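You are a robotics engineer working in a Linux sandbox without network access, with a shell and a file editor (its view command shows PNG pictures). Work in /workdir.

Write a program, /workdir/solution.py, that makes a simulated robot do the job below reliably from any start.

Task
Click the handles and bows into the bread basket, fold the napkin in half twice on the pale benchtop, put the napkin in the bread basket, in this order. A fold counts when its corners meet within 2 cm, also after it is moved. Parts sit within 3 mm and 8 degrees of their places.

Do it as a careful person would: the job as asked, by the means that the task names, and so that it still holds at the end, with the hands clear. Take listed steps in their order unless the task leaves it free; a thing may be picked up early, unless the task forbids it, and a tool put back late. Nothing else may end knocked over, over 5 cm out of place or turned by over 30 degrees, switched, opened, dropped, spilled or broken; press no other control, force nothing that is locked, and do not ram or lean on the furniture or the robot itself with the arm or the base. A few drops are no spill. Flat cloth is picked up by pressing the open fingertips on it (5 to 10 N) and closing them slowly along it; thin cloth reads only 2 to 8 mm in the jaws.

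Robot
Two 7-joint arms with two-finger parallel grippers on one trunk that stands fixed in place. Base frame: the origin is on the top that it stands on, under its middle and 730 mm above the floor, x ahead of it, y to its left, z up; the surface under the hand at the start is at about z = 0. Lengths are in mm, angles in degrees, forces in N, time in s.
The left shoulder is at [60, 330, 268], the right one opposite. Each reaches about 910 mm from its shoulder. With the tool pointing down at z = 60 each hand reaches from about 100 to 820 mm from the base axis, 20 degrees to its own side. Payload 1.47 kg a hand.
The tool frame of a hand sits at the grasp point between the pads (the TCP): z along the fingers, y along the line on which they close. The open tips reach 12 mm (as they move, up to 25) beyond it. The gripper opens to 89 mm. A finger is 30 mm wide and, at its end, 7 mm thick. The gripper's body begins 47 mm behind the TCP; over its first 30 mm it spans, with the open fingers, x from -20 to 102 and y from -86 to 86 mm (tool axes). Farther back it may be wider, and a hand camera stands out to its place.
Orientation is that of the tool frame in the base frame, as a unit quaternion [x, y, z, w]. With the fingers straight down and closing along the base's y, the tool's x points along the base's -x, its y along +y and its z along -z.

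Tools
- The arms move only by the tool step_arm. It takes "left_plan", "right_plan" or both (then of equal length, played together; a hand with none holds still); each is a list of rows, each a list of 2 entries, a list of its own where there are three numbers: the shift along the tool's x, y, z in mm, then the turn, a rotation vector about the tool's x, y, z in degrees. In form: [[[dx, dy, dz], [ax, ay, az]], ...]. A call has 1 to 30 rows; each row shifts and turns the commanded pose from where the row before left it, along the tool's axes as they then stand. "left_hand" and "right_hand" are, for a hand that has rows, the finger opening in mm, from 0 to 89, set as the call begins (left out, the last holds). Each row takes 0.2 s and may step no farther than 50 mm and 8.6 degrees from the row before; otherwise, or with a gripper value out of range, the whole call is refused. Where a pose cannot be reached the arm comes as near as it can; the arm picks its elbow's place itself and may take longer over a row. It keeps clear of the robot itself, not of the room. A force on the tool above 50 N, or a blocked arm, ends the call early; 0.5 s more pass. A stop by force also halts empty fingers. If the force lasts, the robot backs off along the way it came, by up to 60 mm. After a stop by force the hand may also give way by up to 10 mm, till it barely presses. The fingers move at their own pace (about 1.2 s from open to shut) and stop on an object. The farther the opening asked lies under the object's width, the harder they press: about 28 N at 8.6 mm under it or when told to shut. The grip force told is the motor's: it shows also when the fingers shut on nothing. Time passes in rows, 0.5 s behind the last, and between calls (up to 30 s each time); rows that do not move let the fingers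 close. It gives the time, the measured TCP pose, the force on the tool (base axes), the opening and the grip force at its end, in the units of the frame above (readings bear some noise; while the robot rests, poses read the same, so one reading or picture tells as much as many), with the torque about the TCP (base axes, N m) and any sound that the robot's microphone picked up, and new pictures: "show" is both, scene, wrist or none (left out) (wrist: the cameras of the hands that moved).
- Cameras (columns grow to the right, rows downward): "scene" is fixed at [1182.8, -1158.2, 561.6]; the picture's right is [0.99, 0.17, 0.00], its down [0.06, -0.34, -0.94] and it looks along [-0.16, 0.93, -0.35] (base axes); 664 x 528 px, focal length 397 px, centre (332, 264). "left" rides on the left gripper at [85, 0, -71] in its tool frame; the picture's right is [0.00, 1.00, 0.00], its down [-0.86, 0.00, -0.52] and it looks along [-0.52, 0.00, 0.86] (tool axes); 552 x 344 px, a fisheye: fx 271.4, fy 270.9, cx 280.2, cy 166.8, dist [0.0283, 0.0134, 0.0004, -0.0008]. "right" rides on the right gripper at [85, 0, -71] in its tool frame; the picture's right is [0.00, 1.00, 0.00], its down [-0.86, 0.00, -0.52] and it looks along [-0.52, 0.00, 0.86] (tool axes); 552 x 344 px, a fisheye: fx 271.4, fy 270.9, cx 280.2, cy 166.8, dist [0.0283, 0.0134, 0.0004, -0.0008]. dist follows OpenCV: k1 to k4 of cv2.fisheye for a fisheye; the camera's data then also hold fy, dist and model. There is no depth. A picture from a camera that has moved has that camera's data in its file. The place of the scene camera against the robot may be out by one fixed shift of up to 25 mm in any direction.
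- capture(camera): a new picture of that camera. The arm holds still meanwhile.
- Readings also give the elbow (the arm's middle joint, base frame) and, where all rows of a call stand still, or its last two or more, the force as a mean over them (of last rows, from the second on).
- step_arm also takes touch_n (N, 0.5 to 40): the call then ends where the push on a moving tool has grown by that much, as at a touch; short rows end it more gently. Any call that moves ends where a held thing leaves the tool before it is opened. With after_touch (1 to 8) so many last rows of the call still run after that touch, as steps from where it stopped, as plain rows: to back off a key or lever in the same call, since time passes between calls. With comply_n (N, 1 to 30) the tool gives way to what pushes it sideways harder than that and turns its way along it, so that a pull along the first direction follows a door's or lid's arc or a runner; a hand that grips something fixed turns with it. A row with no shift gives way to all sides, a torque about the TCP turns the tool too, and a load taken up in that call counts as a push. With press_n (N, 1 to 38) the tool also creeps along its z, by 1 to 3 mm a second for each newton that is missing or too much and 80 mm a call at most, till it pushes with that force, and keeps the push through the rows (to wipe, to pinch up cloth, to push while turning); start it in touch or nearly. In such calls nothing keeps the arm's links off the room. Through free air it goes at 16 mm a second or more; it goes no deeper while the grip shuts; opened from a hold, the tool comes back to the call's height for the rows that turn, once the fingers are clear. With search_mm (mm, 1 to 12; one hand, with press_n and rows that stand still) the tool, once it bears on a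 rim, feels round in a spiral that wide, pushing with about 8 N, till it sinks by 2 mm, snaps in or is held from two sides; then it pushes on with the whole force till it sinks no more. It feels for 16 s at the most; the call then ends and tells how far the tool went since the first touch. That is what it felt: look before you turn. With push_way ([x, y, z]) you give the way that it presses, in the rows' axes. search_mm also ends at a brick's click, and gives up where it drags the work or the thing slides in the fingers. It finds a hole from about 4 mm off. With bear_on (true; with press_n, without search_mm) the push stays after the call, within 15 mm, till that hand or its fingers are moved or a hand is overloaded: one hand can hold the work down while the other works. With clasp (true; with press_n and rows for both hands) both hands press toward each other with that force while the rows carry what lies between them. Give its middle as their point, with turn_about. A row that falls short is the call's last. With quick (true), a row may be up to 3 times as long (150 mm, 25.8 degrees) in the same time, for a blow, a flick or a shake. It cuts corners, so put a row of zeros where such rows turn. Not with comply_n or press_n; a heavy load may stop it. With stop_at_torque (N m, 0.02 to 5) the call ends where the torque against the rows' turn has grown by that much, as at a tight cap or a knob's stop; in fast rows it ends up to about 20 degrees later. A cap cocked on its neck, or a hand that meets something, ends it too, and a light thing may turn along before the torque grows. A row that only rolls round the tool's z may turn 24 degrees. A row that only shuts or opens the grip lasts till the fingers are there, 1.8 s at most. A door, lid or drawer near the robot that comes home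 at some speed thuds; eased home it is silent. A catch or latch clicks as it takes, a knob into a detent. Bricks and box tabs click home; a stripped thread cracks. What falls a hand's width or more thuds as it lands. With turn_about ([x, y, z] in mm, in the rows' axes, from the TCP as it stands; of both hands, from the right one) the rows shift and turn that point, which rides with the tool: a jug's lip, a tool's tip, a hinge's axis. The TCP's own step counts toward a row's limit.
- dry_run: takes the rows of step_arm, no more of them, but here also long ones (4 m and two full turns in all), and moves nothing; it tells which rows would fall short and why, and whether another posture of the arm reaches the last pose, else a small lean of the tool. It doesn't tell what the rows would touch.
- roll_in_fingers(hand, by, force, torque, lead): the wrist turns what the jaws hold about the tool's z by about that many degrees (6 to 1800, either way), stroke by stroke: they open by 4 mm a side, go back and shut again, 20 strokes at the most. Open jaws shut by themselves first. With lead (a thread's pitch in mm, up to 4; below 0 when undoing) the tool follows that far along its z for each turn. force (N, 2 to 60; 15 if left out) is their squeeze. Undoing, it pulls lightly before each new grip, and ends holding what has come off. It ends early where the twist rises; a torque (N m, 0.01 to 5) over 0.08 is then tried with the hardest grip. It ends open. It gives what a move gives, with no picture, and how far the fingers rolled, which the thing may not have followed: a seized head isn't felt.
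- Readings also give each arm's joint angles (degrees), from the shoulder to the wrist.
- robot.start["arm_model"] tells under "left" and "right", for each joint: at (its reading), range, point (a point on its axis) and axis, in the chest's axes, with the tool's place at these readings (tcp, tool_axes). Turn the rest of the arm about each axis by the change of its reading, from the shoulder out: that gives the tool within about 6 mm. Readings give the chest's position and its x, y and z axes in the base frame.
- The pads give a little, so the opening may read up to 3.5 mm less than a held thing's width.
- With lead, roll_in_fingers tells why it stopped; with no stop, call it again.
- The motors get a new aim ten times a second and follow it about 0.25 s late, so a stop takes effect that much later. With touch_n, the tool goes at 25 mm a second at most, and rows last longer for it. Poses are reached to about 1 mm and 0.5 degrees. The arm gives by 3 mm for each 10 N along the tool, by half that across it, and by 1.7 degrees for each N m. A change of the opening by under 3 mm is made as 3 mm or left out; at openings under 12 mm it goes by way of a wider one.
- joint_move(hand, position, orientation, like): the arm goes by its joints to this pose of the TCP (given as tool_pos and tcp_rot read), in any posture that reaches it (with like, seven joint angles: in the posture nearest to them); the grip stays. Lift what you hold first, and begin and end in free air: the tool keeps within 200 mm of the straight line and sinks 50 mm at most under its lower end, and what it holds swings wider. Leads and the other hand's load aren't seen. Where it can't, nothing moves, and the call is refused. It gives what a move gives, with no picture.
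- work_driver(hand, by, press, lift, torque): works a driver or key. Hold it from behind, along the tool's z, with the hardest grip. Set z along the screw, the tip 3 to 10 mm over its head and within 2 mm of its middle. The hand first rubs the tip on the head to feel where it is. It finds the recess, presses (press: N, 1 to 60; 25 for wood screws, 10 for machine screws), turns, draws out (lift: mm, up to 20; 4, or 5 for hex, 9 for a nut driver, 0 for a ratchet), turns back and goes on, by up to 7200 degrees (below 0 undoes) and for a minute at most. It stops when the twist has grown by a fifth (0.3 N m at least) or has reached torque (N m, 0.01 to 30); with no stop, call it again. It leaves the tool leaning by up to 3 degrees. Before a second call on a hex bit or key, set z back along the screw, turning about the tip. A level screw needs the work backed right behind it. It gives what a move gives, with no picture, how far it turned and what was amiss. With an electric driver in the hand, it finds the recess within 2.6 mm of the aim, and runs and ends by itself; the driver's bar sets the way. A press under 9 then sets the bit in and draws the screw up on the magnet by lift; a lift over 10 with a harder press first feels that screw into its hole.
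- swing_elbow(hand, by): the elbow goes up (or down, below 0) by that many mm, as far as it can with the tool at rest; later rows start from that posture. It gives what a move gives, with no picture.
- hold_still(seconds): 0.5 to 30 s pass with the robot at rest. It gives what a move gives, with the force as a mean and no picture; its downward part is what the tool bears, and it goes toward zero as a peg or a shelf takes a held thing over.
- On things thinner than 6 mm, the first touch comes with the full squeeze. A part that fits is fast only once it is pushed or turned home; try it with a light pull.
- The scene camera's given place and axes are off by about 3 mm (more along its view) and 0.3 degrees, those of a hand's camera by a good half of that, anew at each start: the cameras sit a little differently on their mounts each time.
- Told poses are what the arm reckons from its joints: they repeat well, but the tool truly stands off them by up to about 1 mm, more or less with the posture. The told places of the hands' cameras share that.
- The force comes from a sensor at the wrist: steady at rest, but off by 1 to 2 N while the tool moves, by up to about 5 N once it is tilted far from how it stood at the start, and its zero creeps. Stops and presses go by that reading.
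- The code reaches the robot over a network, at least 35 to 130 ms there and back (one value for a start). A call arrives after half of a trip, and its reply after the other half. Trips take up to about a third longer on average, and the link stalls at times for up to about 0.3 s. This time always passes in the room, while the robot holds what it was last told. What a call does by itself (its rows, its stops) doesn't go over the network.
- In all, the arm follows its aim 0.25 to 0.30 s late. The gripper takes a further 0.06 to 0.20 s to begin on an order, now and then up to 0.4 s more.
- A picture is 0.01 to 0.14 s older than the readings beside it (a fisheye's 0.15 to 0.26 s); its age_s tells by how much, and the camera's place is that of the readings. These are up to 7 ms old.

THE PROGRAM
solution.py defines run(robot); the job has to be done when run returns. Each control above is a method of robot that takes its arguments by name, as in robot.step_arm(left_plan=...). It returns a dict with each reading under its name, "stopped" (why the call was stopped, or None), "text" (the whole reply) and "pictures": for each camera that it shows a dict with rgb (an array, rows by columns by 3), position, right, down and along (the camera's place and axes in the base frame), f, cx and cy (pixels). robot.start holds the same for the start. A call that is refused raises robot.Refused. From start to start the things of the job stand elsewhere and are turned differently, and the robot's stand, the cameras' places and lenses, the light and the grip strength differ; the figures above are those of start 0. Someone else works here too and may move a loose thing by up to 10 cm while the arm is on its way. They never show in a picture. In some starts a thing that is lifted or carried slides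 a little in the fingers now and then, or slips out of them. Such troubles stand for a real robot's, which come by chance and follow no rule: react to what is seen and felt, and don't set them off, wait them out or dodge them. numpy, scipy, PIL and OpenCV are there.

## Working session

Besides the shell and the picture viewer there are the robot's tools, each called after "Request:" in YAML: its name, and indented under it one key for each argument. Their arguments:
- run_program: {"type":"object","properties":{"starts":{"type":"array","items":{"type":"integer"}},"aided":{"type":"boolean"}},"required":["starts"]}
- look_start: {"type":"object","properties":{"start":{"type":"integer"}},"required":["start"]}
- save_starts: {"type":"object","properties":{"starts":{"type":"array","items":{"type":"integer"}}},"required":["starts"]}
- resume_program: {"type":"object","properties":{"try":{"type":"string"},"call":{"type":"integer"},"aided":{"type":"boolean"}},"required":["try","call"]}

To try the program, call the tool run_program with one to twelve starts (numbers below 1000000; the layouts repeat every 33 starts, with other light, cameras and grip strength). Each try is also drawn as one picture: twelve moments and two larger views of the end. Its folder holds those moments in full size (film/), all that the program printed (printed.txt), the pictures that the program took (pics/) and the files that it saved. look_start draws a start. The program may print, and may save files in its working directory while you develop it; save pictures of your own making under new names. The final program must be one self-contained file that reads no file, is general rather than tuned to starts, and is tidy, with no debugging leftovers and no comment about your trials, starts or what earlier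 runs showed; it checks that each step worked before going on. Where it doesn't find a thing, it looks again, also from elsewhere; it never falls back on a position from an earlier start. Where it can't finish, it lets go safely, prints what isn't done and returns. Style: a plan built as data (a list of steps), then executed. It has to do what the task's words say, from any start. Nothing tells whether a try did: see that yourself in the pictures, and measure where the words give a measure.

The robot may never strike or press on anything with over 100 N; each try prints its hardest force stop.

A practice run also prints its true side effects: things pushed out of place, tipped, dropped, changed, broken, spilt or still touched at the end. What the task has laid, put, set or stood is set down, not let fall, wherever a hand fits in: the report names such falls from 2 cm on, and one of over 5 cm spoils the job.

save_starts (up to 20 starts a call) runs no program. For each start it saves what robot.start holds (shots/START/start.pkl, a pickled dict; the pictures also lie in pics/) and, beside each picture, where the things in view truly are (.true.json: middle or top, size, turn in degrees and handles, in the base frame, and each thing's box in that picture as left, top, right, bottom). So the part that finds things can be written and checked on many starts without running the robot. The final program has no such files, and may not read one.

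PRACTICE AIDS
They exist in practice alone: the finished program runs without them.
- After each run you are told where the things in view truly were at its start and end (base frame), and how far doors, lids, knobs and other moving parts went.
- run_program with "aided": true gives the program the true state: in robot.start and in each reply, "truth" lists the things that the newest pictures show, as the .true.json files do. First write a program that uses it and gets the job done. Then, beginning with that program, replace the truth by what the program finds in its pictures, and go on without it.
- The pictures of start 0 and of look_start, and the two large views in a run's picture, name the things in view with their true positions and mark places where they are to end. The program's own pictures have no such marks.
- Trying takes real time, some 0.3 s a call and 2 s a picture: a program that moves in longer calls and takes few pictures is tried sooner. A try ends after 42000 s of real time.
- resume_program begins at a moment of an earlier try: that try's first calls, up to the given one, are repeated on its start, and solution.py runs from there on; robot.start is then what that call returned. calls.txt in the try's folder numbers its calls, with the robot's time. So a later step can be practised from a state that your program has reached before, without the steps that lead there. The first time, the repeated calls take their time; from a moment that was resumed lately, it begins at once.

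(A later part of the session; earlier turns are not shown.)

```bash
cd /workdir && cat src/c_arm.py src/e_napsee.py
```

```text
# ---------------------------------------------------------------- arms

STILL = [[0, 0, 0], [0, 0, 0]]
WIDE = 89                 # the full opening
EMPTY = 0.6               # jaws that read less hold nothing
WRIST = 247               # from the TCP back to the wrist's last bend
TRAVEL_Z = 190            # height of the TCP above which nothing on the bench is in the way
LOW_TRAVEL_Z = 150        # the same where the arm can't get that high
BENCH_DEPTH = 800
WALL_GAP = 90             # what joints keep from the wall behind the bench
CLUTTER = 560, 360        # the depth from which, and the height up to which, they keep off what stands along that wall
SIGHT = 18                # how far the middle of a hand's clear view leans from the fingers' way
PARK_YAW = {"left": -15, "right": 200}      # from the bench's length
POST = np.array([[0, 0, 30, 55], [0, 0, 100, 55]] + [[-0.27 * z, 0, 100 + z, 45] for z in range(75, 500, 75)])
HAND = np.array([[0, 0, -110, 42], [0, 45, -65, 25], [0, -45, -65, 25], [78, 0, -80, 38], [0, 0, 0, 25]])


def between(*poses):
    """The poses with others put in between, so that no step is long."""
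    steps = [poses[0]]
    for a, b in zip(poses, poses[1:]):
        spin = turn_of(a.R.T @ b.R)
        count = int(max(norm(b.p - a.p) / 130, norm(spin) / 50)) + 1
        steps += [Pose(a.p + (b.p - a.p) * i / count, a.R @ turn(spin * i / count)) for i in range(1, count)] + [b]
    return steps


def gap(balls, others):
    """The least room between two sets of balls, given as rows of x, y, z and radius."""
    return (norm(balls[:, None, :3] - others[:, :3]) - balls[:, None, 3] - others[:, 3]).min()


def cylinder(radius, *heights):
    return np.array([radius * way(angle) + z * UP for angle in range(0, 360, 30) for z in heights])


def in_a_row(*shifts):
    return [(shift, 0) for shift in shifts]


def tip_depth(opening):
    """How far the fingertips reach beyond the TCP."""
    return float(np.interp(opening, [0, 15, 30, 45, 55, 70, 89], [24.6, 25.4, 25, 23.7, 22.1, 18.9, 12.6]))


@functools.cache
def hand_points(opening):
    """Points on the hand's outside in the tool frame, from the fingertips back to the wrist."""
    half, tip = opening / 2, tip_depth(opening)
    edge = [(15, half, tip), (15, half + 7.5, tip), (15, half + 7.5, tip - 8), (15, half + 8, tip - 16), (15, half + 9, tip - 26),
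            (15, half + 12, tip - 37), (15, half + 19, tip - 46), (15, half + 28, tip - 58),
            (20, 56 + opening / 3, -47), (20, 25, -47), (20, 56 + opening / 3, -80)]
    fingers = [(x * a, y * b, z) for x, y, z in edge for a in (-1, -0.5, 0, 0.5, 1) for b in (-1, 1)]
    camera = [(x, y, z) for x in (45, 60, 75, 90, 102) for y in (-22, 0, 22) for z in (-47, -90)]
    return np.vstack([fingers, camera, cylinder(42, -100, -125, -150, -175, -200)])


class Box(NamedTuple):
    pose: Pose
    half: tuple

    def distance(self, points):
        beyond = np.abs(self.pose.to_own(points)) - self.half
        return norm(np.maximum(beyond, 0)) + np.minimum(beyond.max(-1), 0)


def room(pose, opening, boxes):
    """How far the hand keeps from some boxes."""
    points = pose.to_base(hand_points(opening))
    return min((box.distance(points).min() for box in boxes if apart(box.pose.p, pose.p) < 400), default=np.inf)


class Arm:
    """The readings and the kinematics of one arm."""

    def __init__(self, rig, name, model, chest):
        self.rig, self.name, self.side = rig, name, 1 if name == "left" else -1
        self.parked = self.stays = False      # stays: it holds something where it is while the other arm works
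        self.hang = 0                         # how far what it holds reaches below the fingertips
        self.mount = level([0, 0, 0], 0)      # where its camera truly sits, in the camera's told frame
        self.rest, self.limits = np.radians(model["at"]), np.radians(model["range"])
        self.points, self.axes = chest.to_base(model["point"]), unit(model["axis"]) @ chest.R.T
        self.tool = chest.carrying(Pose(model["tcp"], Rotation.from_matrix(np.transpose(model["tool_axes"])).as_matrix()))
        self.base, self.sense = at_height(self.points[0], 0), np.sign(self.axes[0, 2])

    def read(self, what):
        return self.rig.reply[f"{self.name}_{what}"]

    @property
    def pose(self):
        return Pose(np.array(self.read("tool_pos")), Rotation.from_quat(self.read("tcp_rot")).as_matrix())

    @property
    def opening(self):
        return self.read("opening")

    @property
    def joints(self):
        return np.radians(self.read("joint angles"))

    @property
    def force(self):
        return np.array(self.rig.reply.get(f"{self.name}_mean force") or self.read("ft_force"))

    def chain(self, q):
        """The tool's pose and the joints' points and axes at these joint angles (radians)."""
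        R, t, points, axes = np.eye(3), np.zeros(3), np.empty((7, 3)), np.empty((7, 3))
        for i, vector in enumerate(self.axes * (q - self.rest)[:, None]):
            points[i], axes[i] = R @ self.points[i] + t, R @ self.axes[i]
            R = R @ cv2.Rodrigues(vector)[0]
            t = points[i] - R @ self.points[i]
        return Pose(t, R).carrying(self.tool), points, axes

    def balls(self, q):
        """Balls that stand for the arm, from its foot to its hand."""
        tool, points, _ = self.chain(q)
        shoulder, elbow, wrist = points[1], points[3], points[4]
        centres = [self.base + 40 * UP, self.base + 150 * UP, shoulder, (shoulder + elbow) / 2, elbow,
                   (2 * elbow + wrist) / 3, (elbow + 2 * wrist) / 3, wrist, points[6], *tool.to_base(HAND[:, :3])]
        return np.c_[centres, [78, 78, 100, 125, 110, 55, 55, 55, 55, *HAND[:, 3]]]

    def solve(self, pose, q):
        """The joint angles that lead from q to a pose; None where it is out of reach that way."""
        low, high = self.limits[:, 0] + 0.1, self.limits[:, 1] - 0.1
        low[3] = 0.72
        for _ in range(20):
            tool, points, axes = self.chain(q)
            error = np.r_[pose.p - tool.p, 200 * cv2.Rodrigues(pose.R @ tool.R.T)[0].ravel()]
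            if np.abs(error).max() < 1:
                return q
            ease = np.array([1, 1, 0.3, 1, 1, 1, 1])
            for _ in range(2):
                J = np.vstack([np.cross(axes, tool.p - points).T, 200 * axes.T]) * ease
                step = ease * (J.T @ np.linalg.solve(J @ J.T + 100 * np.eye(6), error))
                ease = ease * ~((q <= low) & (step < 0) | (q >= high) & (step > 0))
            q = np.clip(q + step / max(1, np.abs(step).max() / 0.6), low, high)
        return None

    def seeds(self, pose):
        """Rough postures for a pose, elbow up: the wrist as usual and, close by, turned over."""
        wrist = pose.p - WRIST * pose.R[:, 2] - self.base
        roll = heading(wrist) - heading(pose.R[:, 1]) - 90
        yield np.radians([self.sense * heading(wrist), 5, 0, 105, 0, 65, self.sense * wrap(roll)])
        for side in (1, -1) if norm(wrist[:2]) < 300 else ():
            yield np.radians([self.sense * heading(wrist), -20, 0, 150, 160 * side, -50,
                              self.sense * wrap(roll + 180) + 15 * side])

    def posture(self, *poses):
        """The strain of going through these poses in the easiest posture, and the joint angles at each."""
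        best = np.inf, None
        for q in self.seeds(poses[0]):
            path, stops, least = [], [], 50
            for pose in between(*poses):
                q = self.solve(pose, q)
                least = min(least, -np.inf if q is None else self.rig.leeway(self, q))
                if least < 0:
                    break
                path.append(q)
                stops += [q] * any(pose is given for given in poses)
            else:
                _, lift, swivel, elbow, twist, wrist, roll = np.degrees(path).T
                strain = ((np.minimum(0, lift + 45) / 15) ** 2 + (swivel / 50) ** 2 + ((elbow - 100) / 52) ** 4 + (twist / 100) ** 2
                          + (np.maximum(0, 35 - abs(wrist)) / 15) ** 2 + (roll / 135) ** 4).max() + ((50 - least) / 13) ** 2
                if strain < best[0]:
                    best = strain, stops
        return best

    def strain(self, *poses):
        return self.posture(*poses)[0]

    def above(self, *poses):
        """The pose in free air from which the hand comes down to these poses."""
        overs = [poses[0].lifted_to(max(poses[0].p[2], z)) for z in (TRAVEL_Z + self.hang, TRAVEL_Z, LOW_TRAVEL_Z)]
        return next((over for over in overs if np.isfinite(self.strain(over, *poses))), overs[-1])

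    def easiest(self, p, yaw):
        """The pose at a place with the tips leant outward or inward as far as eases the arm."""
        across = np.cross(unit(at_height(p, 0) - self.base), UP)
        poses = {lean: Pose(p, turn(lean * across) @ pointing(yaw)) for lean in (0, 14, 28, 42, -14, -28)}
        return poses[min(poses, key=lambda lean: self.strain(poses[lean]) + (lean / 25) ** 2)]


class Rig:
    """Moves the two arms and keeps the newest readings."""

    def __init__(self, robot):
        self.robot, self.reply, self.bench = robot, robot.start, None
        self.boxes, self.snapped = [], False      # what stands on the bench; whether a click has been heard
        self.looks, self.vain_looks = [], []      # the targets and headings of this try's looks, and of those of failed tries
        self.losses = []                          # the places under the hands when things left them, the latest first
        chest = Pose(np.array(robot.start["chest position"]), np.transpose(robot.start["chest axes"]))
        self.arms = [Arm(self, name, robot.start["arm_model"][name], chest) for name in ("left", "right")]

    def other(self, arm):
        return self.arms[1 - self.arms.index(arm)]

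    def call(self, control, **args):
        try:
            self.reply = getattr(self.robot, control)(**args)
        except self.robot.Refused as refusal:
            raise Setback(f"{control} was refused: {refusal}") from None
        self.snapped |= "heard: snap" in self.reply["text"]
        if "left the tool" in str(self.reply["stopped"]):
            self.losses[:0] = [at_height(arm.pose.p, 0) for arm in self.arms if not arm.parked]
        return self.reply

    def leeway(self, arm, q):
        """How far a posture keeps from the other arm's foot; below zero also where it would touch anything else."""
        balls = arm.balls(q)
        _, depth, z = self.bench.to_own(balls[4:, :3]).T
        if depth.max() > BENCH_DEPTH - WALL_GAP or ((depth > CLUTTER[0]) & (z < CLUTTER[1])).any():
            return -1
        low = balls[4:9][balls[4:9, 2] - balls[4:9, 3] < 110]
        if len(low) and min([(low[:, 2] - low[:, 3]).min()] + [(box.distance(low[:, :3]) - low[:, 3]).min() for box in self.boxes]) < 15:
            return -1
        other = self.other(arm)
        if other.stays and gap(balls[2:], other.balls(other.joints)[2:]) < 10:
            return -1
        if gap(balls[4:], POST) < 0 or gap(balls[7:], balls[:3]) < -10:
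            return -1
        return gap(balls[4:], balls[:3] + np.r_[other.base - arm.base, 0])

    def strain(self, paths):
        """The strain of taking one arm or both along their poses, in step."""
        total, shapes = 0, []
        for arm, poses in paths.items():
            strain, stops = arm.posture(*poses)
            if stops is None:
                return np.inf
            total += strain
            shapes.append([arm.balls(q) for q in stops])
        least = min(map(gap, *shapes)) if len(shapes) == 2 else np.inf
        return total + (max(0, 25 - least) / 15) ** 2 if least > -5 else np.inf

    def rows(self, paths, stride, swing):
        """The rows that take each arm along its poses, all arms in step."""
        plans = {arm: [] for arm in paths}
        now = {arm: arm.pose for arm in paths}
        for goals in zip(*paths.values()):
            legs = {arm: (goal.p - now[arm].p, turn_of(now[arm].R.T @ goal.R)) for arm, goal in zip(paths, goals)}
            count = max(int(max(norm(shift) / stride, norm(spin) / swing)) + 1 for shift, spin in legs.values())
            for (arm, (shift, spin)), goal in zip(legs.items(), goals):
                for i in range(count):
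                    own = shift @ now[arm].R @ turn(spin * i / count)
                    plans[arm].append([(own / count).tolist(), (spin / count).tolist()])
                now[arm] = goal
        return plans

    def play(self, plans, opening=None, **options):
        """Runs rows; tells why they were stopped, if they were."""
        for first in range(0, max(map(len, plans.values())), 30):
            args = {f"{arm.name}_plan": rows[first:first + 30] for arm, rows in plans.items()}
            if opening is not None:
                args.update({f"{arm.name}_hand": float(opening) for arm in plans})
            for arm in plans:
                arm.parked = False
            if self.call("step_arm", **args, **options)["stopped"]:
                break
        return self.reply["stopped"]

    def glide_all(self, paths, stride=35, swing=8, **options):
        plans = self.rows(paths, stride, swing)
        return self.play({arm: rows + [STILL] for arm, rows in plans.items()}, **options)

    def glide(self, arm, *poses, **options):
        return self.glide_all({arm: poses}, **options)

    def reach(self, arm, *poses, **options):
        """Glides through free air and makes sure that the tool arrives."""
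        stopped = self.glide(arm, *poses, **options)
        if not stopped and norm(arm.pose.p - poses[-1].p) > 1.2:
            stopped = self.glide(arm, poses[-1])
        if stopped or norm(arm.pose.p - poses[-1].p) > 5:
            raise Setback(f"the {arm.name} hand did not get to its place: {stopped or 'out of reach'}")

    def wait(self, arm, rows=1, **options):
        return self.play({arm: [STILL] * rows}, **options)

    def can_glide(self, paths):
        plans = self.rows(paths, 4000, 360)
        text = self.robot.dry_run(**{f"{arm.name}_plan": rows for arm, rows in plans.items()})["text"]
        return "fall short" not in text

    def rise(self, arm):
        """Takes the hand straight up, clear of all that stands on the bench."""
        if arm.pose.p[2] < LOW_TRAVEL_Z - 5:
            self.glide(arm, arm.above(arm.pose))

    def swing_to(self, arm, pose, *onward):
        """Goes by the joints to a pose in free air, in a posture that suits the onward poses too."""
        stops = arm.posture(pose, *onward)[1]
        if stops is None:
            raise Setback(f"the {arm.name} hand can't reach {pose.p.round()}")
        self.rise(arm)
        arm.parked = False
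        if arm.opening > EMPTY and arm.read("gripper_force") > 5:
            self.swing_in(arm, stops[0])
        for _ in range(8):
            if self.swing(arm, pose, stops[0]) or not any(self.swing(arm, arm.chain(q)[0], q) for q in self.stopovers(arm, stops[0])):
                break
        if norm(arm.pose.p - pose.p) > 10:
            raise Setback(f"the {arm.name} arm finds no way to {pose.p.round()}")

    def swing(self, arm, pose, q):
        """One move by the joints; tells whether the way was free and the robot took it on."""
        other = self.other(arm)
        if min(gap(arm.balls(step)[2:], other.balls(other.joints)[2:]) for step in np.linspace(arm.joints, q, 12)[1:]) < -10:
            return False
        try:
            self.call("joint_move", hand=arm.name, position=pose.p.tolist(),
                      orientation=Rotation.from_matrix(pose.R).as_quat().tolist(), like=np.degrees(q).tolist())
        except Setback:
            return False
        if self.reply["stopped"]:
            raise Setback(f"the {arm.name} arm was held up: {self.reply['stopped']}")
        return True

    def swing_in(self, arm, goal):
        """Goes part of the way to a goal inside the arc that leads there, so that nothing is carried along the bench's edge."""
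        q = min(np.linspace(arm.joints, goal, 9)[2:-2], key=lambda q: self.bench.to_own(arm.chain(q)[0].p)[1])
        tool = arm.chain(q)[0]
        for short in np.array([220, 180, 140]) - self.bench.to_own(tool.p)[1]:
            pose = tool.shifted(short * self.bench.R[:, 1])
            stop = arm.solve(pose, q) if short > 40 and apart(tool.p, arm.pose.p) > 60 else None
            if stop is not None and self.leeway(arm, stop) > 20 and self.swing(arm, pose, stop):
                return

    def stopovers(self, arm, goal):
        """Yields postures, safe to go to, in which some of the joints have turned toward a goal."""
        other = self.other(arm)
        for joints, share in itertools.product(([5], [4, 6], [0, 1, 2, 3], range(7)), (1, 0.5)):
            change = share * (goal - arm.joints) * np.isin(range(7), joints)
            if np.abs(change).max() > 0.2 and all(
                    self.leeway(arm, q) > 0 and arm.chain(q)[0].p[2] > LOW_TRAVEL_Z - 10
                    and gap(arm.balls(q)[2:], other.balls(other.joints)[2:]) > 0 for q in arm.joints + np.linspace(0, change, 9)[1:]):
                yield arm.joints + change

    def park(self, arm):
        """Swings the arm out along the bench, away from the work."""
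        if not arm.parked and not arm.stays:
            yaw = heading(self.bench.R[:, 0]) + PARK_YAW[arm.name]
            self.swing_to(arm, Pose(arm.base + 590 * way(yaw) + 280 * UP, pointing(yaw + 180)))
            arm.parked = True

    def travel(self, arm, *poses):
        """Brings the hand over the first of some poses, at a height where it touches nothing."""
        self.park(self.other(arm))
        self.swing_to(arm, arm.above(*poses), *poses)

    def try_travel(self, arm, *poses, onward=()):
        """Travels, if the arm can and then also gets through the poses; tells whether it did."""
        try:
            self.park(self.other(arm))
            stays, self.other(arm).stays = self.other(arm).stays, False
            try:
                self.swing_to(arm, arm.above(*poses), *poses, *onward)
            finally:
                self.other(arm).stays = stays
        except Setback:
            return False
        return self.can_glide({arm: poses})

    def begin_try(self, again):
        """After a setback, things are looked at from other sides than before."""
        self.looks, self.vain_looks = [], (self.vain_looks + self.looks) * again

    def see(self, arm):
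        return View(self.robot.capture(camera=arm.name)["pictures"][arm.name], arm.opening, arm.mount)

    def look(self, target, distance, shifts=((0, 0),), arms=None, yaws=range(0, 360, 30)):
        """Views of a target from the easiest pose, with the camera shifted sideways and ahead by each of some amounts."""
        options = []
        for arm, yaw, slant in itertools.product(arms or self.arms, yaws, (0, 15, 30, 45)):
            R = pointing(yaw, slant - SIGHT)
            eye = target + distance * (np.cos(np.radians(slant)) * UP - np.sin(np.radians(slant)) * way(yaw))
            poses = [Pose(eye - R @ CAMERA.p + aside * R[:, 1] + ahead * way(yaw), R) for aside, ahead in shifts]
            if min(room(pose, 0, self.boxes) for pose in poses) < 20:
                continue
            moving = 0.3 * (arm.parked and not self.other(arm).parked) + norm(turn_of(arm.pose.R.T @ R)) / 600
            stale = sum(apart(p, target) < 40 and abs(wrap(yaw - tried)) < 50 for p, tried in self.vain_looks)
            options.append((arm.strain(*poses) + (slant / 22) ** 2 + moving + 3 * stale, arm, yaw, poses))
        for _, arm, yaw, poses in cheapest(options)[:6]:
            with contextlib.suppress(Setback):
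                self.travel(arm, *poses)
                self.looks.append((target, yaw))
                views = []
                for pose in poses:
                    self.reach(arm, pose, opening=0)
                    views.append(self.see(arm))
                return views
        raise Setback(f"no hand can look at {target.round()}")


# ---------------------------------------------------------------- seeing the napkin

NAPKIN = 306              # its side
CHECK = NAPKIN / 32       # the side of a square of its gingham


class Corner(NamedTuple):
    p: np.ndarray
    inward: float         # heading of the line that halves it
    parity: int           # neighbouring corners differ in it
    score: float


class Cloth:
    """The napkin's outline and corners, as some views show them."""

    def __init__(self, views, frame, size=(620, 620), cell=1.5):
        self.plan = plan = Plan(frame.lifted_to(2), size, cell)
        rgb, self.seen = plan.draw(views)
        blue = blur(log_ratio(rgb, 2, 0), 0.7)
        dots = np.where(plan.grow(self.seen, -4), blur(blue, 2.5 / cell) - blur(blue, 7 / cell), 0)
        lit = rgb.sum(-1) > 0.22 * np.median(rgb.sum(-1)[self.seen])
        dots = lit & (dots > 0.07) & (blue > np.median(blue[self.seen]) + 0.05) & (log_ratio(rgb, 2, 1) > -0.05)
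        dots &= ~plan.grow(log_ratio(rgb, 0, 1) > np.median(log_ratio(rgb, 0, 1)[self.seen]) + 0.3, 7)
        core = largest(plan.grow(plan.grow(plan.grow(dots, 14), -26), 12))
        if core.sum() * cell ** 2 < 6000:
            raise Setback("the napkin is not in view")
        ring = plan.grow(core, 45) & ~plan.grow(core, 20) & self.seen & lit
        bench, dark = np.median(blue[ring]), np.percentile(blue[core], 88)
        self.tone = np.where(self.seen & lit & plan.grow(core, 25), (blue - bench) / (dark - bench), 0).clip(0, 1.1)
        pale = np.percentile(self.tone[plan.grow(core, -5)], 12)
        mask = largest(plan.grow(plan.grow((self.tone > max(0.55 * pale, 0.07)) | core, -3), 3))
        self.mask = ndimage.binary_fill_holes(plan.grow(plan.grow(mask, 8), -8))
        contour = max(cv2.findContours(self.mask.astype(np.uint8), cv2.RETR_EXTERNAL, cv2.CHAIN_APPROX_NONE)[0], key=len)
        self.outline = plan.place(contour[:, 0])
        self.area = self.mask.sum() * cell ** 2
        self.middle = plan.points[self.mask].mean(0)
        self.whole = self.seen[plan.grow(self.mask, 8)].all() and not self.mask[[0, -1]].any() and not self.mask[:, [0, -1]].any()

    def covers(self, points):
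        column, row = np.moveaxis(self.plan.index(points), -1, 0)
        return ndimage.map_coordinates(self.mask, [row, column], order=0)

    def rectangle(self, yaw):
        """The pose and size of the tightest rectangle round the napkin, with its x axis near a heading."""
        def extent(angle):
            own = level([0, 0, 0], angle).to_own(self.outline)[:, :2]
            return np.percentile(own, 4, 0), np.percentile(own, 96, 0)

        angle = min(yaw + np.arange(-45, 45, 0.5), key=lambda angle: np.subtract(*extent(angle)).prod())
        low, high = extent(angle)
        return level(turn([0, 0, angle]) @ at_height((low + high) / 2, 0), angle), high - low

    def pinch_near(self, point):
        """A pinch near a point of the rim, with both fingertips on the cloth and its ridge along the weave."""
        inner = self.plan.points[self.plan.grow(self.mask, -LIP + 3)]
        p = inner[apart(inner, point).argmin()]
        down, across = np.gradient(blur(self.tone, 1))
        near = apart(self.plan.points, p) < 22
        weave = np.degrees(np.angle(((across + 1j * down)[near] ** 4).sum())) / 4 + heading(self.plan.frame.R[:, 0])
        rim = heading(self.outline[apart(self.outline, p).argmin()] - p) + 90
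        return Pinch(at_height(p, 0), rim + wrap(weave - rim, 90))

    def corners(self):
        """The places where the outline and the checks look like a corner of the napkin, best first."""
        plan, reach = self.plan, round(30 / self.plan.cell)
        image = (np.sqrt(self.tone) * 0.5 + self.mask * 0.25 + self.tone * 0.25).astype(np.float32)
        x, y = np.meshgrid(*[np.arange(-reach, reach + 1) * plan.cell] * 2)
        best, kind = np.zeros(image.shape, np.float32), np.zeros(image.shape + (2,), int)
        padded = np.pad(image, reach)
        for angle, phases in itertools.product(range(0, 360, 8), itertools.product((0, 1), (0, 1))):
            sides = [x * way(angle + a)[0] + y * way(angle + a)[1] for a in (-45, 45)]
            a, b = ((side // CHECK + phase + 1) % 2 for side, phase in zip(sides, phases))
            model = blur((0.5 + 0.1 * (a + b) + 0.3 * a * b) * (sides[0] > 0) * (sides[1] > 0), 1.6 / plan.cell)
            weight = np.exp(-(np.hypot(sides[0] - 6, sides[1] - 6) / 21) ** 4).astype(np.float32)
            weight /= weight.sum()
            model = model - (model * weight).sum()
            if phases == (0, 0):
                mean = cv2.matchTemplate(padded, weight, cv2.TM_CCORR)
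                spread = np.sqrt(np.maximum(cv2.matchTemplate(padded ** 2, weight, cv2.TM_CCORR) - mean ** 2, 0.01))
            match = cv2.matchTemplate(padded, model * weight, cv2.TM_CCORR) / spread / np.sqrt((model ** 2 * weight).sum())
            kind[match > best] = angle, sum(phases) % 2
            best = np.maximum(best, match)
        best[~plan.grow(plan.grow(self.seen, -10) & self.mask, 8)] = 0
        peaks = np.argwhere((best == ndimage.maximum_filter(best, 2 * reach + 1)) & (best > 0.7))
        found = [Corner(plan.points[r, c], heading(plan.frame.R[:, 0]) + kind[r, c, 0], kind[r, c, 1], best[r, c]) for r, c in peaks]
        return sorted(found, key=lambda corner: -corner.score)


def meeting(eyes, points):
    """The point nearest to the lines from some eyes through some points, and how far it misses them."""
    across = [np.eye(3) - np.outer(ray, ray) for ray in unit(np.array(points) - eyes)]
    p = np.linalg.solve(sum(across), sum(A @ eye for A, eye in zip(across, eyes)))
    return p, max(norm(A @ (p - eye)) for A, eye in zip(across, eyes))


def cloth_height(views, p):
    """How high the cloth lies at a place: there its checks agree best between the views."""
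    patch = Plan(level(at_height(p, 0), 0), (28, 28), 1).points

    def likeness(z):
        images = [log_ratio(view.sample(patch + z * UP), 2, 0).ravel() for view in views
                  if view.sample(patch + z * UP, view.free).min() > 0.9]
        matches = [unit(a - a.mean()) @ unit(b - b.mean()) for a, b in itertools.combinations(images, 2)]
        return np.mean(matches or [-1])

    return max(range(-4, 40), key=likeness)


def agreeing(views, frame, size=(620, 620)):
    """The corners that two or more views show at the same place; the cleanest and flattest first."""
    sightings, found = [], []
    for view in views:
        with contextlib.suppress(Setback):
            sightings += [(corner, view.eye.p) for corner in Cloth([view], frame, size).corners()]
    for first, _ in sorted(sightings, key=lambda sighting: -sighting[0].score):
        same = [(corner, eye) for corner, eye in sightings if corner.parity == first.parity
                and abs(wrap(corner.inward - first.inward)) < 20 and apart(corner.p, first.p) < 18]
        if len(same) > 1 and all(apart(first.p, corner.p) > 25 for corner in found):
            corners, eyes = zip(*same)
            p, miss = meeting(np.array(eyes), [corner.p for corner in corners])
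            inward = first.inward + np.mean([wrap(corner.inward - first.inward) for corner in corners])
            score = np.mean([corner.score for corner in corners]) - 0.004 * max(0, p[2] - 5)
            if miss < 4 and score > 0.9:
                bulk = cloth_height(views, p + 40 * way(inward))
                found.append(Corner(at_height(p, 0), inward, first.parity, score - 0.003 * max(0, bulk - 9)))
    return sorted(found, key=lambda corner: -corner.score)
```

```bash
cd /workdir && cat dev/i1.py dev/i3.py dev/ts.py
```

```text
def cq(rig,tag,arm):
    r=rig.robot.capture(camera=arm.name); t=find(r['truth'],'napkin')
    if not t: t=find(rig.robot.capture(camera='scene')['truth'],'napkin')
    c=rig.bench.to_own(np.array(t[0]['own_corners'])); d=norm(c[:,None]-c)
    print(f'  {tag:8s}',str(c.round().astype(int).tolist()).replace(' ',''),'max %.0f'%d.max(),arm.opening, rig.bench.to_own(arm.pose.p).round())
    cv2.imwrite(f'z_{len(SHOTS):02d}{tag}.png',r['pictures'][arm.name]['rgb'][...,::-1]); SHOTS.append(tag)
    return c
SHOTS=[]
def fold2(robot,W,F,steps=1,pre=(),dv=0,du=0,full=True,bench=(520,230,90)):
    rig,scene=rescene(robot,bench=bench); N=NapkinWork(scene); B=rig.bench
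    c=rig.bench.to_own(np.array(find(robot.capture(camera='scene')['truth'],'napkin')[0]['own_corners'])); mid=B.to_base([c[:,0].mean()+du,c[:,1].mean()+76+dv,0]); a=c[np.argsort(c[:,0])]; yaw=scene.yaw+heading(a[2:].mean(0)-a[:2].mean(0))
    def pinch(arm,pose,width):
        rig.reach(arm, pose.shifted(40 * UP), opening=pre[0][0] if pre else width)
        for k,(a,b) in enumerate(pre):
            rig.glide(arm, pose.shifted(-8 * UP), stride=5, touch_n=4); rig.wait(arm, 3, press_n=F); rig.wait(arm, 2, opening=b, press_n=F)
            rig.glide(arm, arm.pose.shifted(9 * UP)); rig.wait(arm,1,opening=pre[k+1][0] if k+1<len(pre) else width); cq(rig,'pre',arm)
        rig.glide(arm, pose.shifted(-8 * UP), stride=5, touch_n=4)
        rig.wait(arm, 3, press_n=F)
        for o in np.linspace(width,0,steps+1)[1:]: rig.wait(arm, 2, opening=o if o>12 else 0, press_n=F)
        rig.glide(arm, arm.pose.shifted(8 * UP)); cq(rig,'pinched',arm)
    N.pinch=pinch
    def route(arm, pinch, pose):
        for facing, (cost, aside) in itertools.product((0, 180), enumerate((30, -20, 80))):
            yield cost / 2, [pose.lifted_to(FOLDING[0][1])] + N.track(arm, facing, aside, FOLDING)
    arm,on=N.take_single([(0,Pinch(mid,yaw+90,W))],route)
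    N.carry({arm:on[:1]},stride=15); cq(rig,'lifted',arm)
    if not full: return
    N.carry({arm:on[1:4]},stride=15); rig.wait(arm,3); cq(rig,'edge',arm)
    N.carry({arm:on[4:]},stride=15); cq(rig,'laid',arm)
    N.let_go([arm]); cq(rig,'free',arm)
    return rig,N,arm
def press_level(rig,arm,pose,width,F,rounds=3):
    rig.reach(arm, pose.shifted(12 * UP), opening=width); rig.wait(arm,2)
    m0=np.array(arm.read('moment')); f0=arm.force
    rig.glide(arm, pose.shifted(-8 * UP), stride=5, touch_n=4)
    for k in range(rounds+1):
        rig.wait(arm, 3, press_n=F); m=(np.array(arm.read('moment'))-m0)@arm.pose.R; f=(arm.force-f0)@arm.pose.R
        if rounds: print('   moment',np.round(m*1000),'f',f,'tilt',np.round(turn_of(pose.R.T@arm.pose.R)*100),'z',arm.pose.p[2])
        if k==rounds or abs(m[0])<0.02: break
        rig.play({arm:[[[0,0,0],[float(7*m[0]),0,0]]]},press_n=F)
def fold3(robot,stages,F=7,dv=0,du=0,full=False,rounds=3,bench=(520,230,90)):
    rig,scene=rescene(robot,bench=bench); N=NapkinWork(scene); B=rig.bench
    c=rig.bench.to_own(np.array(find(robot.capture(camera='scene')['truth'],'napkin')[0]['own_corners'])); mid=B.to_base([c[:,0].mean()+du,c[:,1].mean()+76+dv,0]); a=c[np.argsort(c[:,0])]; yaw=scene.yaw+heading(a[2:].mean(0)-a[:2].mean(0))
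    def pinch(arm,pose,width):
        for w,*os in stages:
            p=Pose(at_height(pose.p,tip_depth(w)),pose.R)
            press_level(rig,arm,p,w,F,rounds)
            for o in os: rig.wait(arm, 1, opening=o, press_n=F)
            rig.glide(arm, arm.pose.shifted(8 * UP)); cq(rig,'stage',arm)
    N.pinch=pinch
    def route(arm, pinch, pose):
        for facing, (cost, aside) in itertools.product((0, 180), enumerate((30, -20, 80))):
            yield cost / 2, [pose.lifted_to(FOLDING[0][1])] + N.track(arm, facing, aside, FOLDING)
    arm,on=N.take_single([(0,Pinch(mid,yaw+90,58))],route)
    N.carry({arm:on[:1]},stride=15); cq(rig,'lifted',arm)
    if not full: return
    N.carry({arm:on[1:4]},stride=15); rig.wait(arm,3)
    N.carry({arm:on[4:]},stride=15)
    N.let_go([arm]); cq(rig,'free',arm)
    return rig,N,arm
def fold4(robot,W,O,F=8,up=4,dv=0,du=0,full=False,bench=(520,230,90)):
    rig,scene=rescene(robot,bench=bench); N=NapkinWork(scene); B=rig.bench
    c=rig.bench.to_own(np.array(find(robot.capture(camera='scene')['truth'],'napkin')[0]['own_corners'])); mid=B.to_base([c[:,0].mean()+du,c[:,1].mean()+76+dv,0]); a=c[np.argsort(c[:,0])]; yaw=scene.yaw+heading(a[2:].mean(0)-a[:2].mean(0))
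    def pinch(arm,pose,width):
        rig.reach(arm, pose.shifted(25 * UP), opening=W)
        rig.glide(arm, pose.shifted(-8 * UP), stride=5, touch_n=4); rig.wait(arm, 3, press_n=F); rig.wait(arm, 1, opening=O, press_n=F); z=arm.pose.p[2]
        rig.play({arm:[[[0,0,-(up+0.3*F)],[0,0,0]],STILL]}); print('   z',z,arm.pose.p[2],arm.force); cq(rig,'ridge',arm)
        rig.wait(arm, 1, opening=0); cq(rig,'shut',arm)
    N.pinch=pinch
    def route(arm, pinch, pose):
        for facing, (cost, aside) in itertools.product((0, 180), enumerate((30, -20, 80))):
            yield cost / 2, [pose.lifted_to(FOLDING[0][1])] + N.track(arm, facing, aside, FOLDING)
    arm,on=N.take_single([(0,Pinch(mid,yaw+90,W))],route)
    N.carry({arm:on[:1]},stride=15); cq(rig,'lifted',arm)
    if not full: return
    N.carry({arm:on[1:4]},stride=15); rig.wait(arm,3)
    N.carry({arm:on[4:]},stride=15)
    N.let_go([arm]); cq(rig,'free',arm)
    return rig,N,arm
def fold5(robot,stages,F=9,up=3,dv=0,du=0,full=False,bench=(520,230,90)):
    rig,scene=rescene(robot,bench=bench); N=NapkinWork(scene); B=rig.bench
    c=rig.bench.to_own(np.array(find(robot.capture(camera='scene')['truth'],'napkin')[0]['own_corners'])); mid=B.to_base([c[:,0].mean()+du,c[:,1].mean()+76+dv,0]); a=c[np.argsort(c[:,0])]; yaw=scene.yaw+heading(a[2:].mean(0)-a[:2].mean(0))
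    def pinch(arm,pose,width):
        rig.reach(arm, pose.shifted(25 * UP), opening=stages[0][0])
        for k,(W,O) in enumerate(stages):
            if k: rig.wait(arm,1,opening=W)
            rig.glide(arm, pose.lifted_to(tip_depth(W)-8), stride=5, touch_n=4); rig.wait(arm, 3, press_n=F); rig.wait(arm, 1, opening=O, press_n=F); z=arm.pose.p[2]
            hi=pose.lifted_to(25+3+up)
            if rig.glide(arm,hi): rig.glide(arm,hi)
            cq(rig,'ridge',arm)
        rig.wait(arm, 1, opening=0); cq(rig,'shut',arm)
    N.pinch=pinch
    def route(arm, pinch, pose):
        for facing, (cost, aside) in itertools.product((0, 180), enumerate((30, -20, 80))):
            yield cost / 2, [pose.lifted_to(FOLDING[0][1])] + N.track(arm, facing, aside, FOLDING)
    arm,on=N.take_single([(0,Pinch(mid,yaw+90,58))],route)
    N.carry({arm:on[:1]},stride=15); cq(rig,'lifted',arm)
    if not full: return
    N.carry({arm:on[1:4]},stride=15); rig.wait(arm,3)
    N.carry({arm:on[4:]},stride=15)
    N.let_go([arm]); cq(rig,'free',arm)
    return rig,N,arm
class TrueScene:
    def __init__(self,rig,T,handles=False):
        self.rig=rig; self.basket=true_basket(T) if any('centre' in t for t in find(T,'bread basket')) else rig.bench.carrying(level([310,215,0],0)); b=find(T,'handle board'); self.board=level(at_height(b[0]['centre'],0),b[0]['yaw']) if b else rig.bench.carrying(level([-320,160,0],0))
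        self.napkin_at=np.array(find(T,'napkin')[0]['centre'],float) if find(T,'napkin') else rig.bench.to_base([0,330,0]); self.yaw=heading(rig.bench.R[:,0]); self.area=rig.bench
        k=self.basket
        self.boxes=[Box(self.board.lifted_to(11),(130,60,11))]+[Box(k.carrying(level(turn([0,0,a])@[117.5,0,23],a)),(7.5,125,23)) for a in(0,90,180,270)]
        self.boxes+=[Box(k.carrying(level([x,0,73],0)),(7,47,28)) for x in(-117.5,117.5)]+[Box(k.carrying(level([0,117.5,54],0)),(95,11,9))]
        rig.boxes=self.boxes
    def basket_gap(self,p): return np.abs(self.basket.to_own(p)[...,:2]).max(-1)-125
def fullstart(robot):
    rig=Rig(robot); T=robot.start['truth']; rig.bench=true_bench(T); import sys; sys.stdout=open('log.txt','w',buffering=1)
    cap=robot.capture
    def see(arm):
        r=cap(camera=arm.name); rig.truth=r.get('truth'); rig.pic=r['pictures'][arm.name]; keep(rig,'v',o=arm.opening); return View(rig.pic,arm.opening)
    rig.see=see
    return rig,TrueScene(rig,T)
def which(rig,p):
    if not find(rig.truth,"napkin"): return "?"
    c=tc(rig); d=apart(c,p); return f'c{d.argmin()}:{d.min():.0f}'
def rescene(robot,bench=(559,36,135)):
    robot.start.setdefault('arm_model',MODEL); r=robot.hold_still(seconds=0.5); r.pop('pictures',None); robot.start.update(r)
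    rig=Rig(robot); B=rig.bench=level([*bench[:2],0],bench[2]); k=B.to_base([310,215,23])
    T=[dict(name='bread basket',centre=k,yaw=bench[2])]; cap=robot.capture
    def see(arm):
        r=cap(camera=arm.name); rig.truth=r.get('truth'); rig.pic=r['pictures'][arm.name]; keep(rig,'v',o=arm.opening); return View(rig.pic,arm.opening)
    rig.see=see
    return rig,TrueScene(rig,T)
def c4(rig,tag,cam='right'):
    for c in (cam,'scene'):
        r=rig.robot.capture(camera=c); t=find(r['truth'],'napkin')
        if t: break
    c=rig.bench.to_own(np.array(t[0]['own_corners'])); d=norm(c[:,None]-c)
    print(f'  {tag:8s}',str(c.round().astype(int).tolist()).replace(' ',''),'max %.0f'%d.max(),[a.opening for a in rig.arms if not a.parked])
    return c
```

```bash
cd /workdir && ls runs | tr '\n' ' ' | cut -c1-3000; for r in 046 047 048 049 050; do for d in runs/${r}_*; do echo "== $d"; cat $d/printed.txt $d/log.txt 2>/dev/null | cut -c1-200 | head -14; done; done
```

```text
002_start1 004_start0 005_start0 006_start0 007_start0 008_start0 009_start0 010_start0 011_start0 012_start1 012_start13 012_start14 012_start19 012_start21 012_start4 013_start14 013_start17 013_start18 013_start2 013_start20 013_start22 013_start26 013_start29 013_start3 013_start5 013_start6 013_start7 014_start2 014_start26 014_start3 014_start6 015_start0 015_start14 015_start17 015_start20 016_start0 016_start14 016_start17 016_start18 016_start20 016_start4 017_start14 017_start17 017_start2 017_start20 017_start26 017_start3 018_start2 019_start14 019_start17 019_start18 019_start20 019_start26 019_start3 019_start6 019_start9 020_start0 020_start14 020_start20 020_start4 021_start2 022_start2 023_start2 024_start2 025_start2 026_start2 027_start2 028_start2 029_start2 030_start2 031_start2 032_start2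 033_start13 033_start14 033_start17 033_start2 033_start20 033_start4 034_start13 034_start14 034_start17 034_start2 035_start13 035_start14 035_start17 035_start2 035_start20 035_start4 036_start17 036_start2 036_start20 036_start4 037_start14 037_start17 037_start2 037_start20 038_start2 039_start20 040_start20 041_start13 041_start14 041_start17 041_start18 041_start2 041_start20 041_start4 041_start7 042_start13 043_start13 044_start13 045_start13 046_start13 047_start13 048_start13 049_start13 050_start13 051_start13 052_start13 053_start13 054_start13 055_start13 056_start13 057_start13 057_start14 057_start17 057_start18 057_start2 057_start20 057_start4 058_start17 059_start17 060_start17 061_start17 062_start17 063_start17 064_start17 065_start17 066_start17 067_start17 068_start17 069_start17 070_start17 071_start17 072_start17 073_start17 074_start17 075_start17 076_start17 077_start17 078_start17 079_start17 080_start17 081_start17 082_start17 083_start103 083_start117 083_start99 084_start103 084_start117 084_start119 084_start99 085_start103 085_start117 085_start99 086_start99 087_start117 088_start103 089_start103 090_start103 091_start103 092_start103 092_start109 092_start116 092_start117 092_start119 092_start99 093_start103 093_start109 093_start116 093_start117 093_start119 093_start99 094_start103 094_start109 094_start116 094_start117 094_start119 094_start99 095_start103 095_start109 095_start116 095_start117 095_start119 095_start99 096_start119 097_start119 098_start119 099_start103 100_start99 101_start99 102_start100 102_start101 102_start113 102_start117 102_start136 102_start142 102_start149 102_start152 103_start113 104_start100 104_start103 104_start113 104_start117 104_start129 104_start136 104_start142 104_start149 104_start152 104_start99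 105_start100 105_start103 105_start113 105_start117 105_start142 105_start149 105_start152 105_start99 106_start166 106_start169 106_start172 106_start179 106_start182 106_start183 106_start185 106_start187 106_start194 106_start195 107_start166 107_start172 107_start182 107_start185 107_start187 107_start194 107_start195 107_start197 
== runs/046_start13
left [-18.5  41.9  70. ] -92.19970181578663 [-0.  0. -1.] [29.6, 33.3, 5.1, 98.2, 0.1, 48.8, -103.3]
right [-10.5 165.1  29. ] -92.51175076049616 [-0.  -0.3 -1. ] [24.7, 14.7, 7.2, 144.0, 8.1, 6.5, 161.1]
20 22 ok
20 62 ok
20 100 ok
35 22 ok
35 62 ok
35 100 ok
47 22 ok
47 62 ok
47 100 ok
60 22 ok
60 62 ok
60 100 ok
== runs/047_start13
 l t 269.1 p [542.4  -6.7  70. ] F [10.9  9.9 23.7] o 57.5 g 0.1 
 r t 269.1 p [449.7 -88.2  29. ] F [-7.2 -8.2 -1.2] o 2.4 g 27.7 
(-18, 20, 70) [-11.6  26.   57.2] [5.  4.9 5.9] [-4.9 -5.2 -1.3] []
(-10, 20, 62) [-9.2 24.3 58.3] [ 1.2  0.8 -0.5] [-0.8 -1.   0. ] []
(-10, 35, 62) [-9.3 32.7 62.3] [ 3.2  2.9 -1.3] [-3.2 -3.2  1. ] []
(-10, 47, 62) [-10.2  40.   61.3] [ 8.8  8.5 -2.3] [-8.4 -8.7  2.1] []
(-10, 47, 35) [-14.4  43.5  48. ] [10.8 12.7 14.3] [ -9.  -11.6   0.4] []
== runs/048_start13
  start    [[141,26,3],[139,32,1],[-170,47,1],[-170,43,1]] max 312 [0.0, 35.6]
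  NAP t238 [[141,26,3],[139,32,1],[-170,47,1],[-170,43,1]] d[6,312,312,310,310,4] area 0.52 rect [319. 156.]
   pinch r c2:193 [-11. 155.] 2.7
   pinch l c2:155 [-16.  47.] 2.7
   pair span 108 [0, 0] [0, -24] [2.4, 2.7]
  fold2    [[92,74,1],[69,62,1],[49,52,4],[66,61,2]] max 48 [33.5, 34.3]
  NAP t306 [[92,74,1],[69,62,1],[49,52,4],[66,61,2]] d[25,48,28,22,3,19] area 0.27 rect [176. 160.]
== runs/049_start13
  lifted   [[66,105,45],[46,108,39],[28,70,42],[38,78,41]] max 52 [2.4, 2.7]
  (-25, 195) [[64,-13,39],[45,-9,34],[20,-44,37],[28,-40,35]] max 54 [2.4, 2.7]
    [(array([ 55., -25., 169.]), array([-0., -0., -1.])), (array([-53., -25., 171.]), array([ 0.4, -0.2, -0.9]))]
  (-25, 132) [[65,-13,-23],[44,-6,-27],[19,-39,-28],[27,-35,-27]] max 53 [2.4, 2.7]
    [(array([ 54., -24., 108.]), array([-0.,  0., -1.])), (array([-54., -26., 107.]), array([ 0.4, -0.2, -0.9]))]
  (45, 118) [[66,-13,-18],[43,-16,-25],[20,-23,-24],[30,-28,-18]] max 48 [2.4, 2.7]
    [(array([54., 45., 93.]), array([ 0.,  0., -1.])), (array([-55.,  45.,  94.]), array([ 0.4,  0. , -0.9]))]
  (155, 48) [[78,49,1],[56,39,1],[37,30,2],[49,37,2]] max 45 [2.4, 2.7]
    [(array([ 55., 155.,  23.]), array([ 0.,  0., -1.])), (array([-53., 155.,  22.]), array([ 0.4, -0. , -0.9]))]
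  (180, 36) [[85,74,1],[62,64,1],[45,54,2],[56,60,2]] max 45 [2.4, 3.2]
    [(array([ 54., 180.,  11.]), array([-0., -0., -1.])), (array([-54., 179.,  12.]), array([ 0.4, -0. , -0.9]))]
== runs/050_start13
  lifted   [[66,105,45],[46,108,39],[28,70,42],[38,78,41]] max 52 [2.4, 2.7]
  same     [[64,71,45],[44,76,40],[23,37,43],[31,45,41]] max 52 [2.4, 2.7]
     F [-0.1 -0.3 -0.1] [-0.7 -0.4  0.2] 118.08988102288865
  114      [[64,68,45],[45,72,39],[26,36,41],[36,42,41]] max 49 [2.4, 2.7]
     F [-0.2 -0.5 -0.1] [-0.1 -0.4  0.1] 124.59253589200274
  120      [[66,66,46],[51,71,40],[30,42,40],[42,45,42]] max 44 [2.4, 3.2]
     F [-1.7 -0.5 -0. ] [ 1.3 -0.3 -0.2] 129.47219778778762
  t14      [[66,65,43],[49,71,38],[28,51,36],[44,49,39]] max 41 [2.4, 2.7]
     F [ 0.7 -0.4 -2. ] [-1.  -0.3  1.9] 126.43195798531319
  shakez   [[68,65,43],[50,71,38],[29,53,36],[45,49,39]] max 41 [2.4, 2.7]
  shakev   [[68,68,43],[51,74,38],[28,58,36],[45,55,39]] max 41 [2.4, 2.7]
  shakeu   [[71,66,43],[53,71,38],[30,53,36],[45,52,38]] max 43 [2.4, 2.7]
  both14   [[76,76,52],[55,78,44],[44,42,44],[64,38,53]] max 47 [2.4, 2.7]
     F [-0.5 -0.1 -0.1] [-0.2 -0.2 -0.1] 130.46168019767342
```

```bash
cd /workdir && for s in 17 18 2 20 4; do echo "== $s"; grep -A30 "STEP fold the" runs/057_start$s/log.txt | cut -c1-170; done; grep -n "capture" runs/057_start17/calls.txt | tail -12; head -3 runs/057_start17/calls.txt
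```

```text
== 17
STEP fold the napkin in half 145.8
   pinch r c3:137 [-141.  202.] 2.1
   pinch l c2:113 [121. 211.] 2.1
   pair span 262 [0, -180] [2.1, 2.1]
  NAP t207 [[-153,39,5],[163,50,2],[163,51,1],[-148,44,3]] d[316,316,7,1,311,311] area 0.53 rect [316. 160.]
STEP fold it in half again 206.8
   pinch r c2:170 [  7. 120.] 4.8
  NAP t247 [[111,50,3],[91,51,3],[82,25,4],[101,49,4]] d[20,38,10,28,10,31] area 0.28 rect [159. 177.]
  check: the napkin measures [159. 177.] and is not folded square
STEP lay it in the basket 246.8
   pinch l c1:139 [ 33. 177.] 9.6
  NAP t298 [[395,156,7],[386,126,6],[167,90,1],[317,89,1]] d[31,237,103,222,78,150] area 0.42 rect [178. 312.]
  check: the napkin measures [178. 312.] and is not folded square
== 18
== 2
== 20
STEP fold the napkin in half 574.0
   pinch l c2:152 [134. 191.] 1.9
   pinch r c1:122 [-127.  181.] 2.5
   pair span 262 [0, -180] [1.9, 2.5]
  NAP not in truth area 0.51 rect [316. 164.]
STEP fold it in half again 645.1
   pinch l ? [  6. 112.] 9.9
  NAP t685 [[-52,65,1],[-40,54,2],[-49,38,1],[-50,53,4]] d[16,27,13,18,10,15] area 0.27 rect [161. 162.]
STEP lay it in the basket 684.6
   pinch r c0:137 [ 25. 178.] 4.0
  NAP t727 [[218,164,6],[225,167,7],[216,150,8],[216,166,10]] d[8,14,5,19,10,16] area 0.27 rect [165. 160.]
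== 4
STEP fold the napkin in half 291.5
   pinch l c0:93 [125. 182.] 2.0
   pinch r c3:110 [-137.  187.] 2.4
   pair span 262 [0, -180] [2.0, 2.4]
  NAP t360 [[158,41,1],[150,38,7],[-161,46,7],[-157,36,1]] d[10,319,315,311,307,12] area 0.53 rect [315. 160.]
STEP fold it in half again 360.3
   pinch l c2:169 [ -5. 110.] 2.4
  NAP t401 [[-63,50,1],[-57,59,8],[-35,110,1],[-39,54,1]] d[13,66,24,56,20,56] area 0.29 rect [173. 162.]
STEP lay it in the basket 401.1
   pinch r c2:93 [ 29. 177.] 4.4
  NAP t443 [[212,150,6],[221,161,12],[228,160,6],[224,163,6]] d[15,19,18,9,7,5] area 0.28 rect [173. 166.]
108:108 200.5 s capture
110:110 202.3 s capture
113:113 205.0 s capture
115:115 206.9 s capture
132:132 245.2 s capture
134:134 246.9 s capture
152:152 285.8 s capture
154:154 287.5 s capture
158:158 291.4 s capture
160:160 293.9 s capture
163:163 296.9 s capture
165:165 298.6 s capture
1 4.3 s joint_move
2 7.5 s joint_move
3 9.0 s step_arm
```

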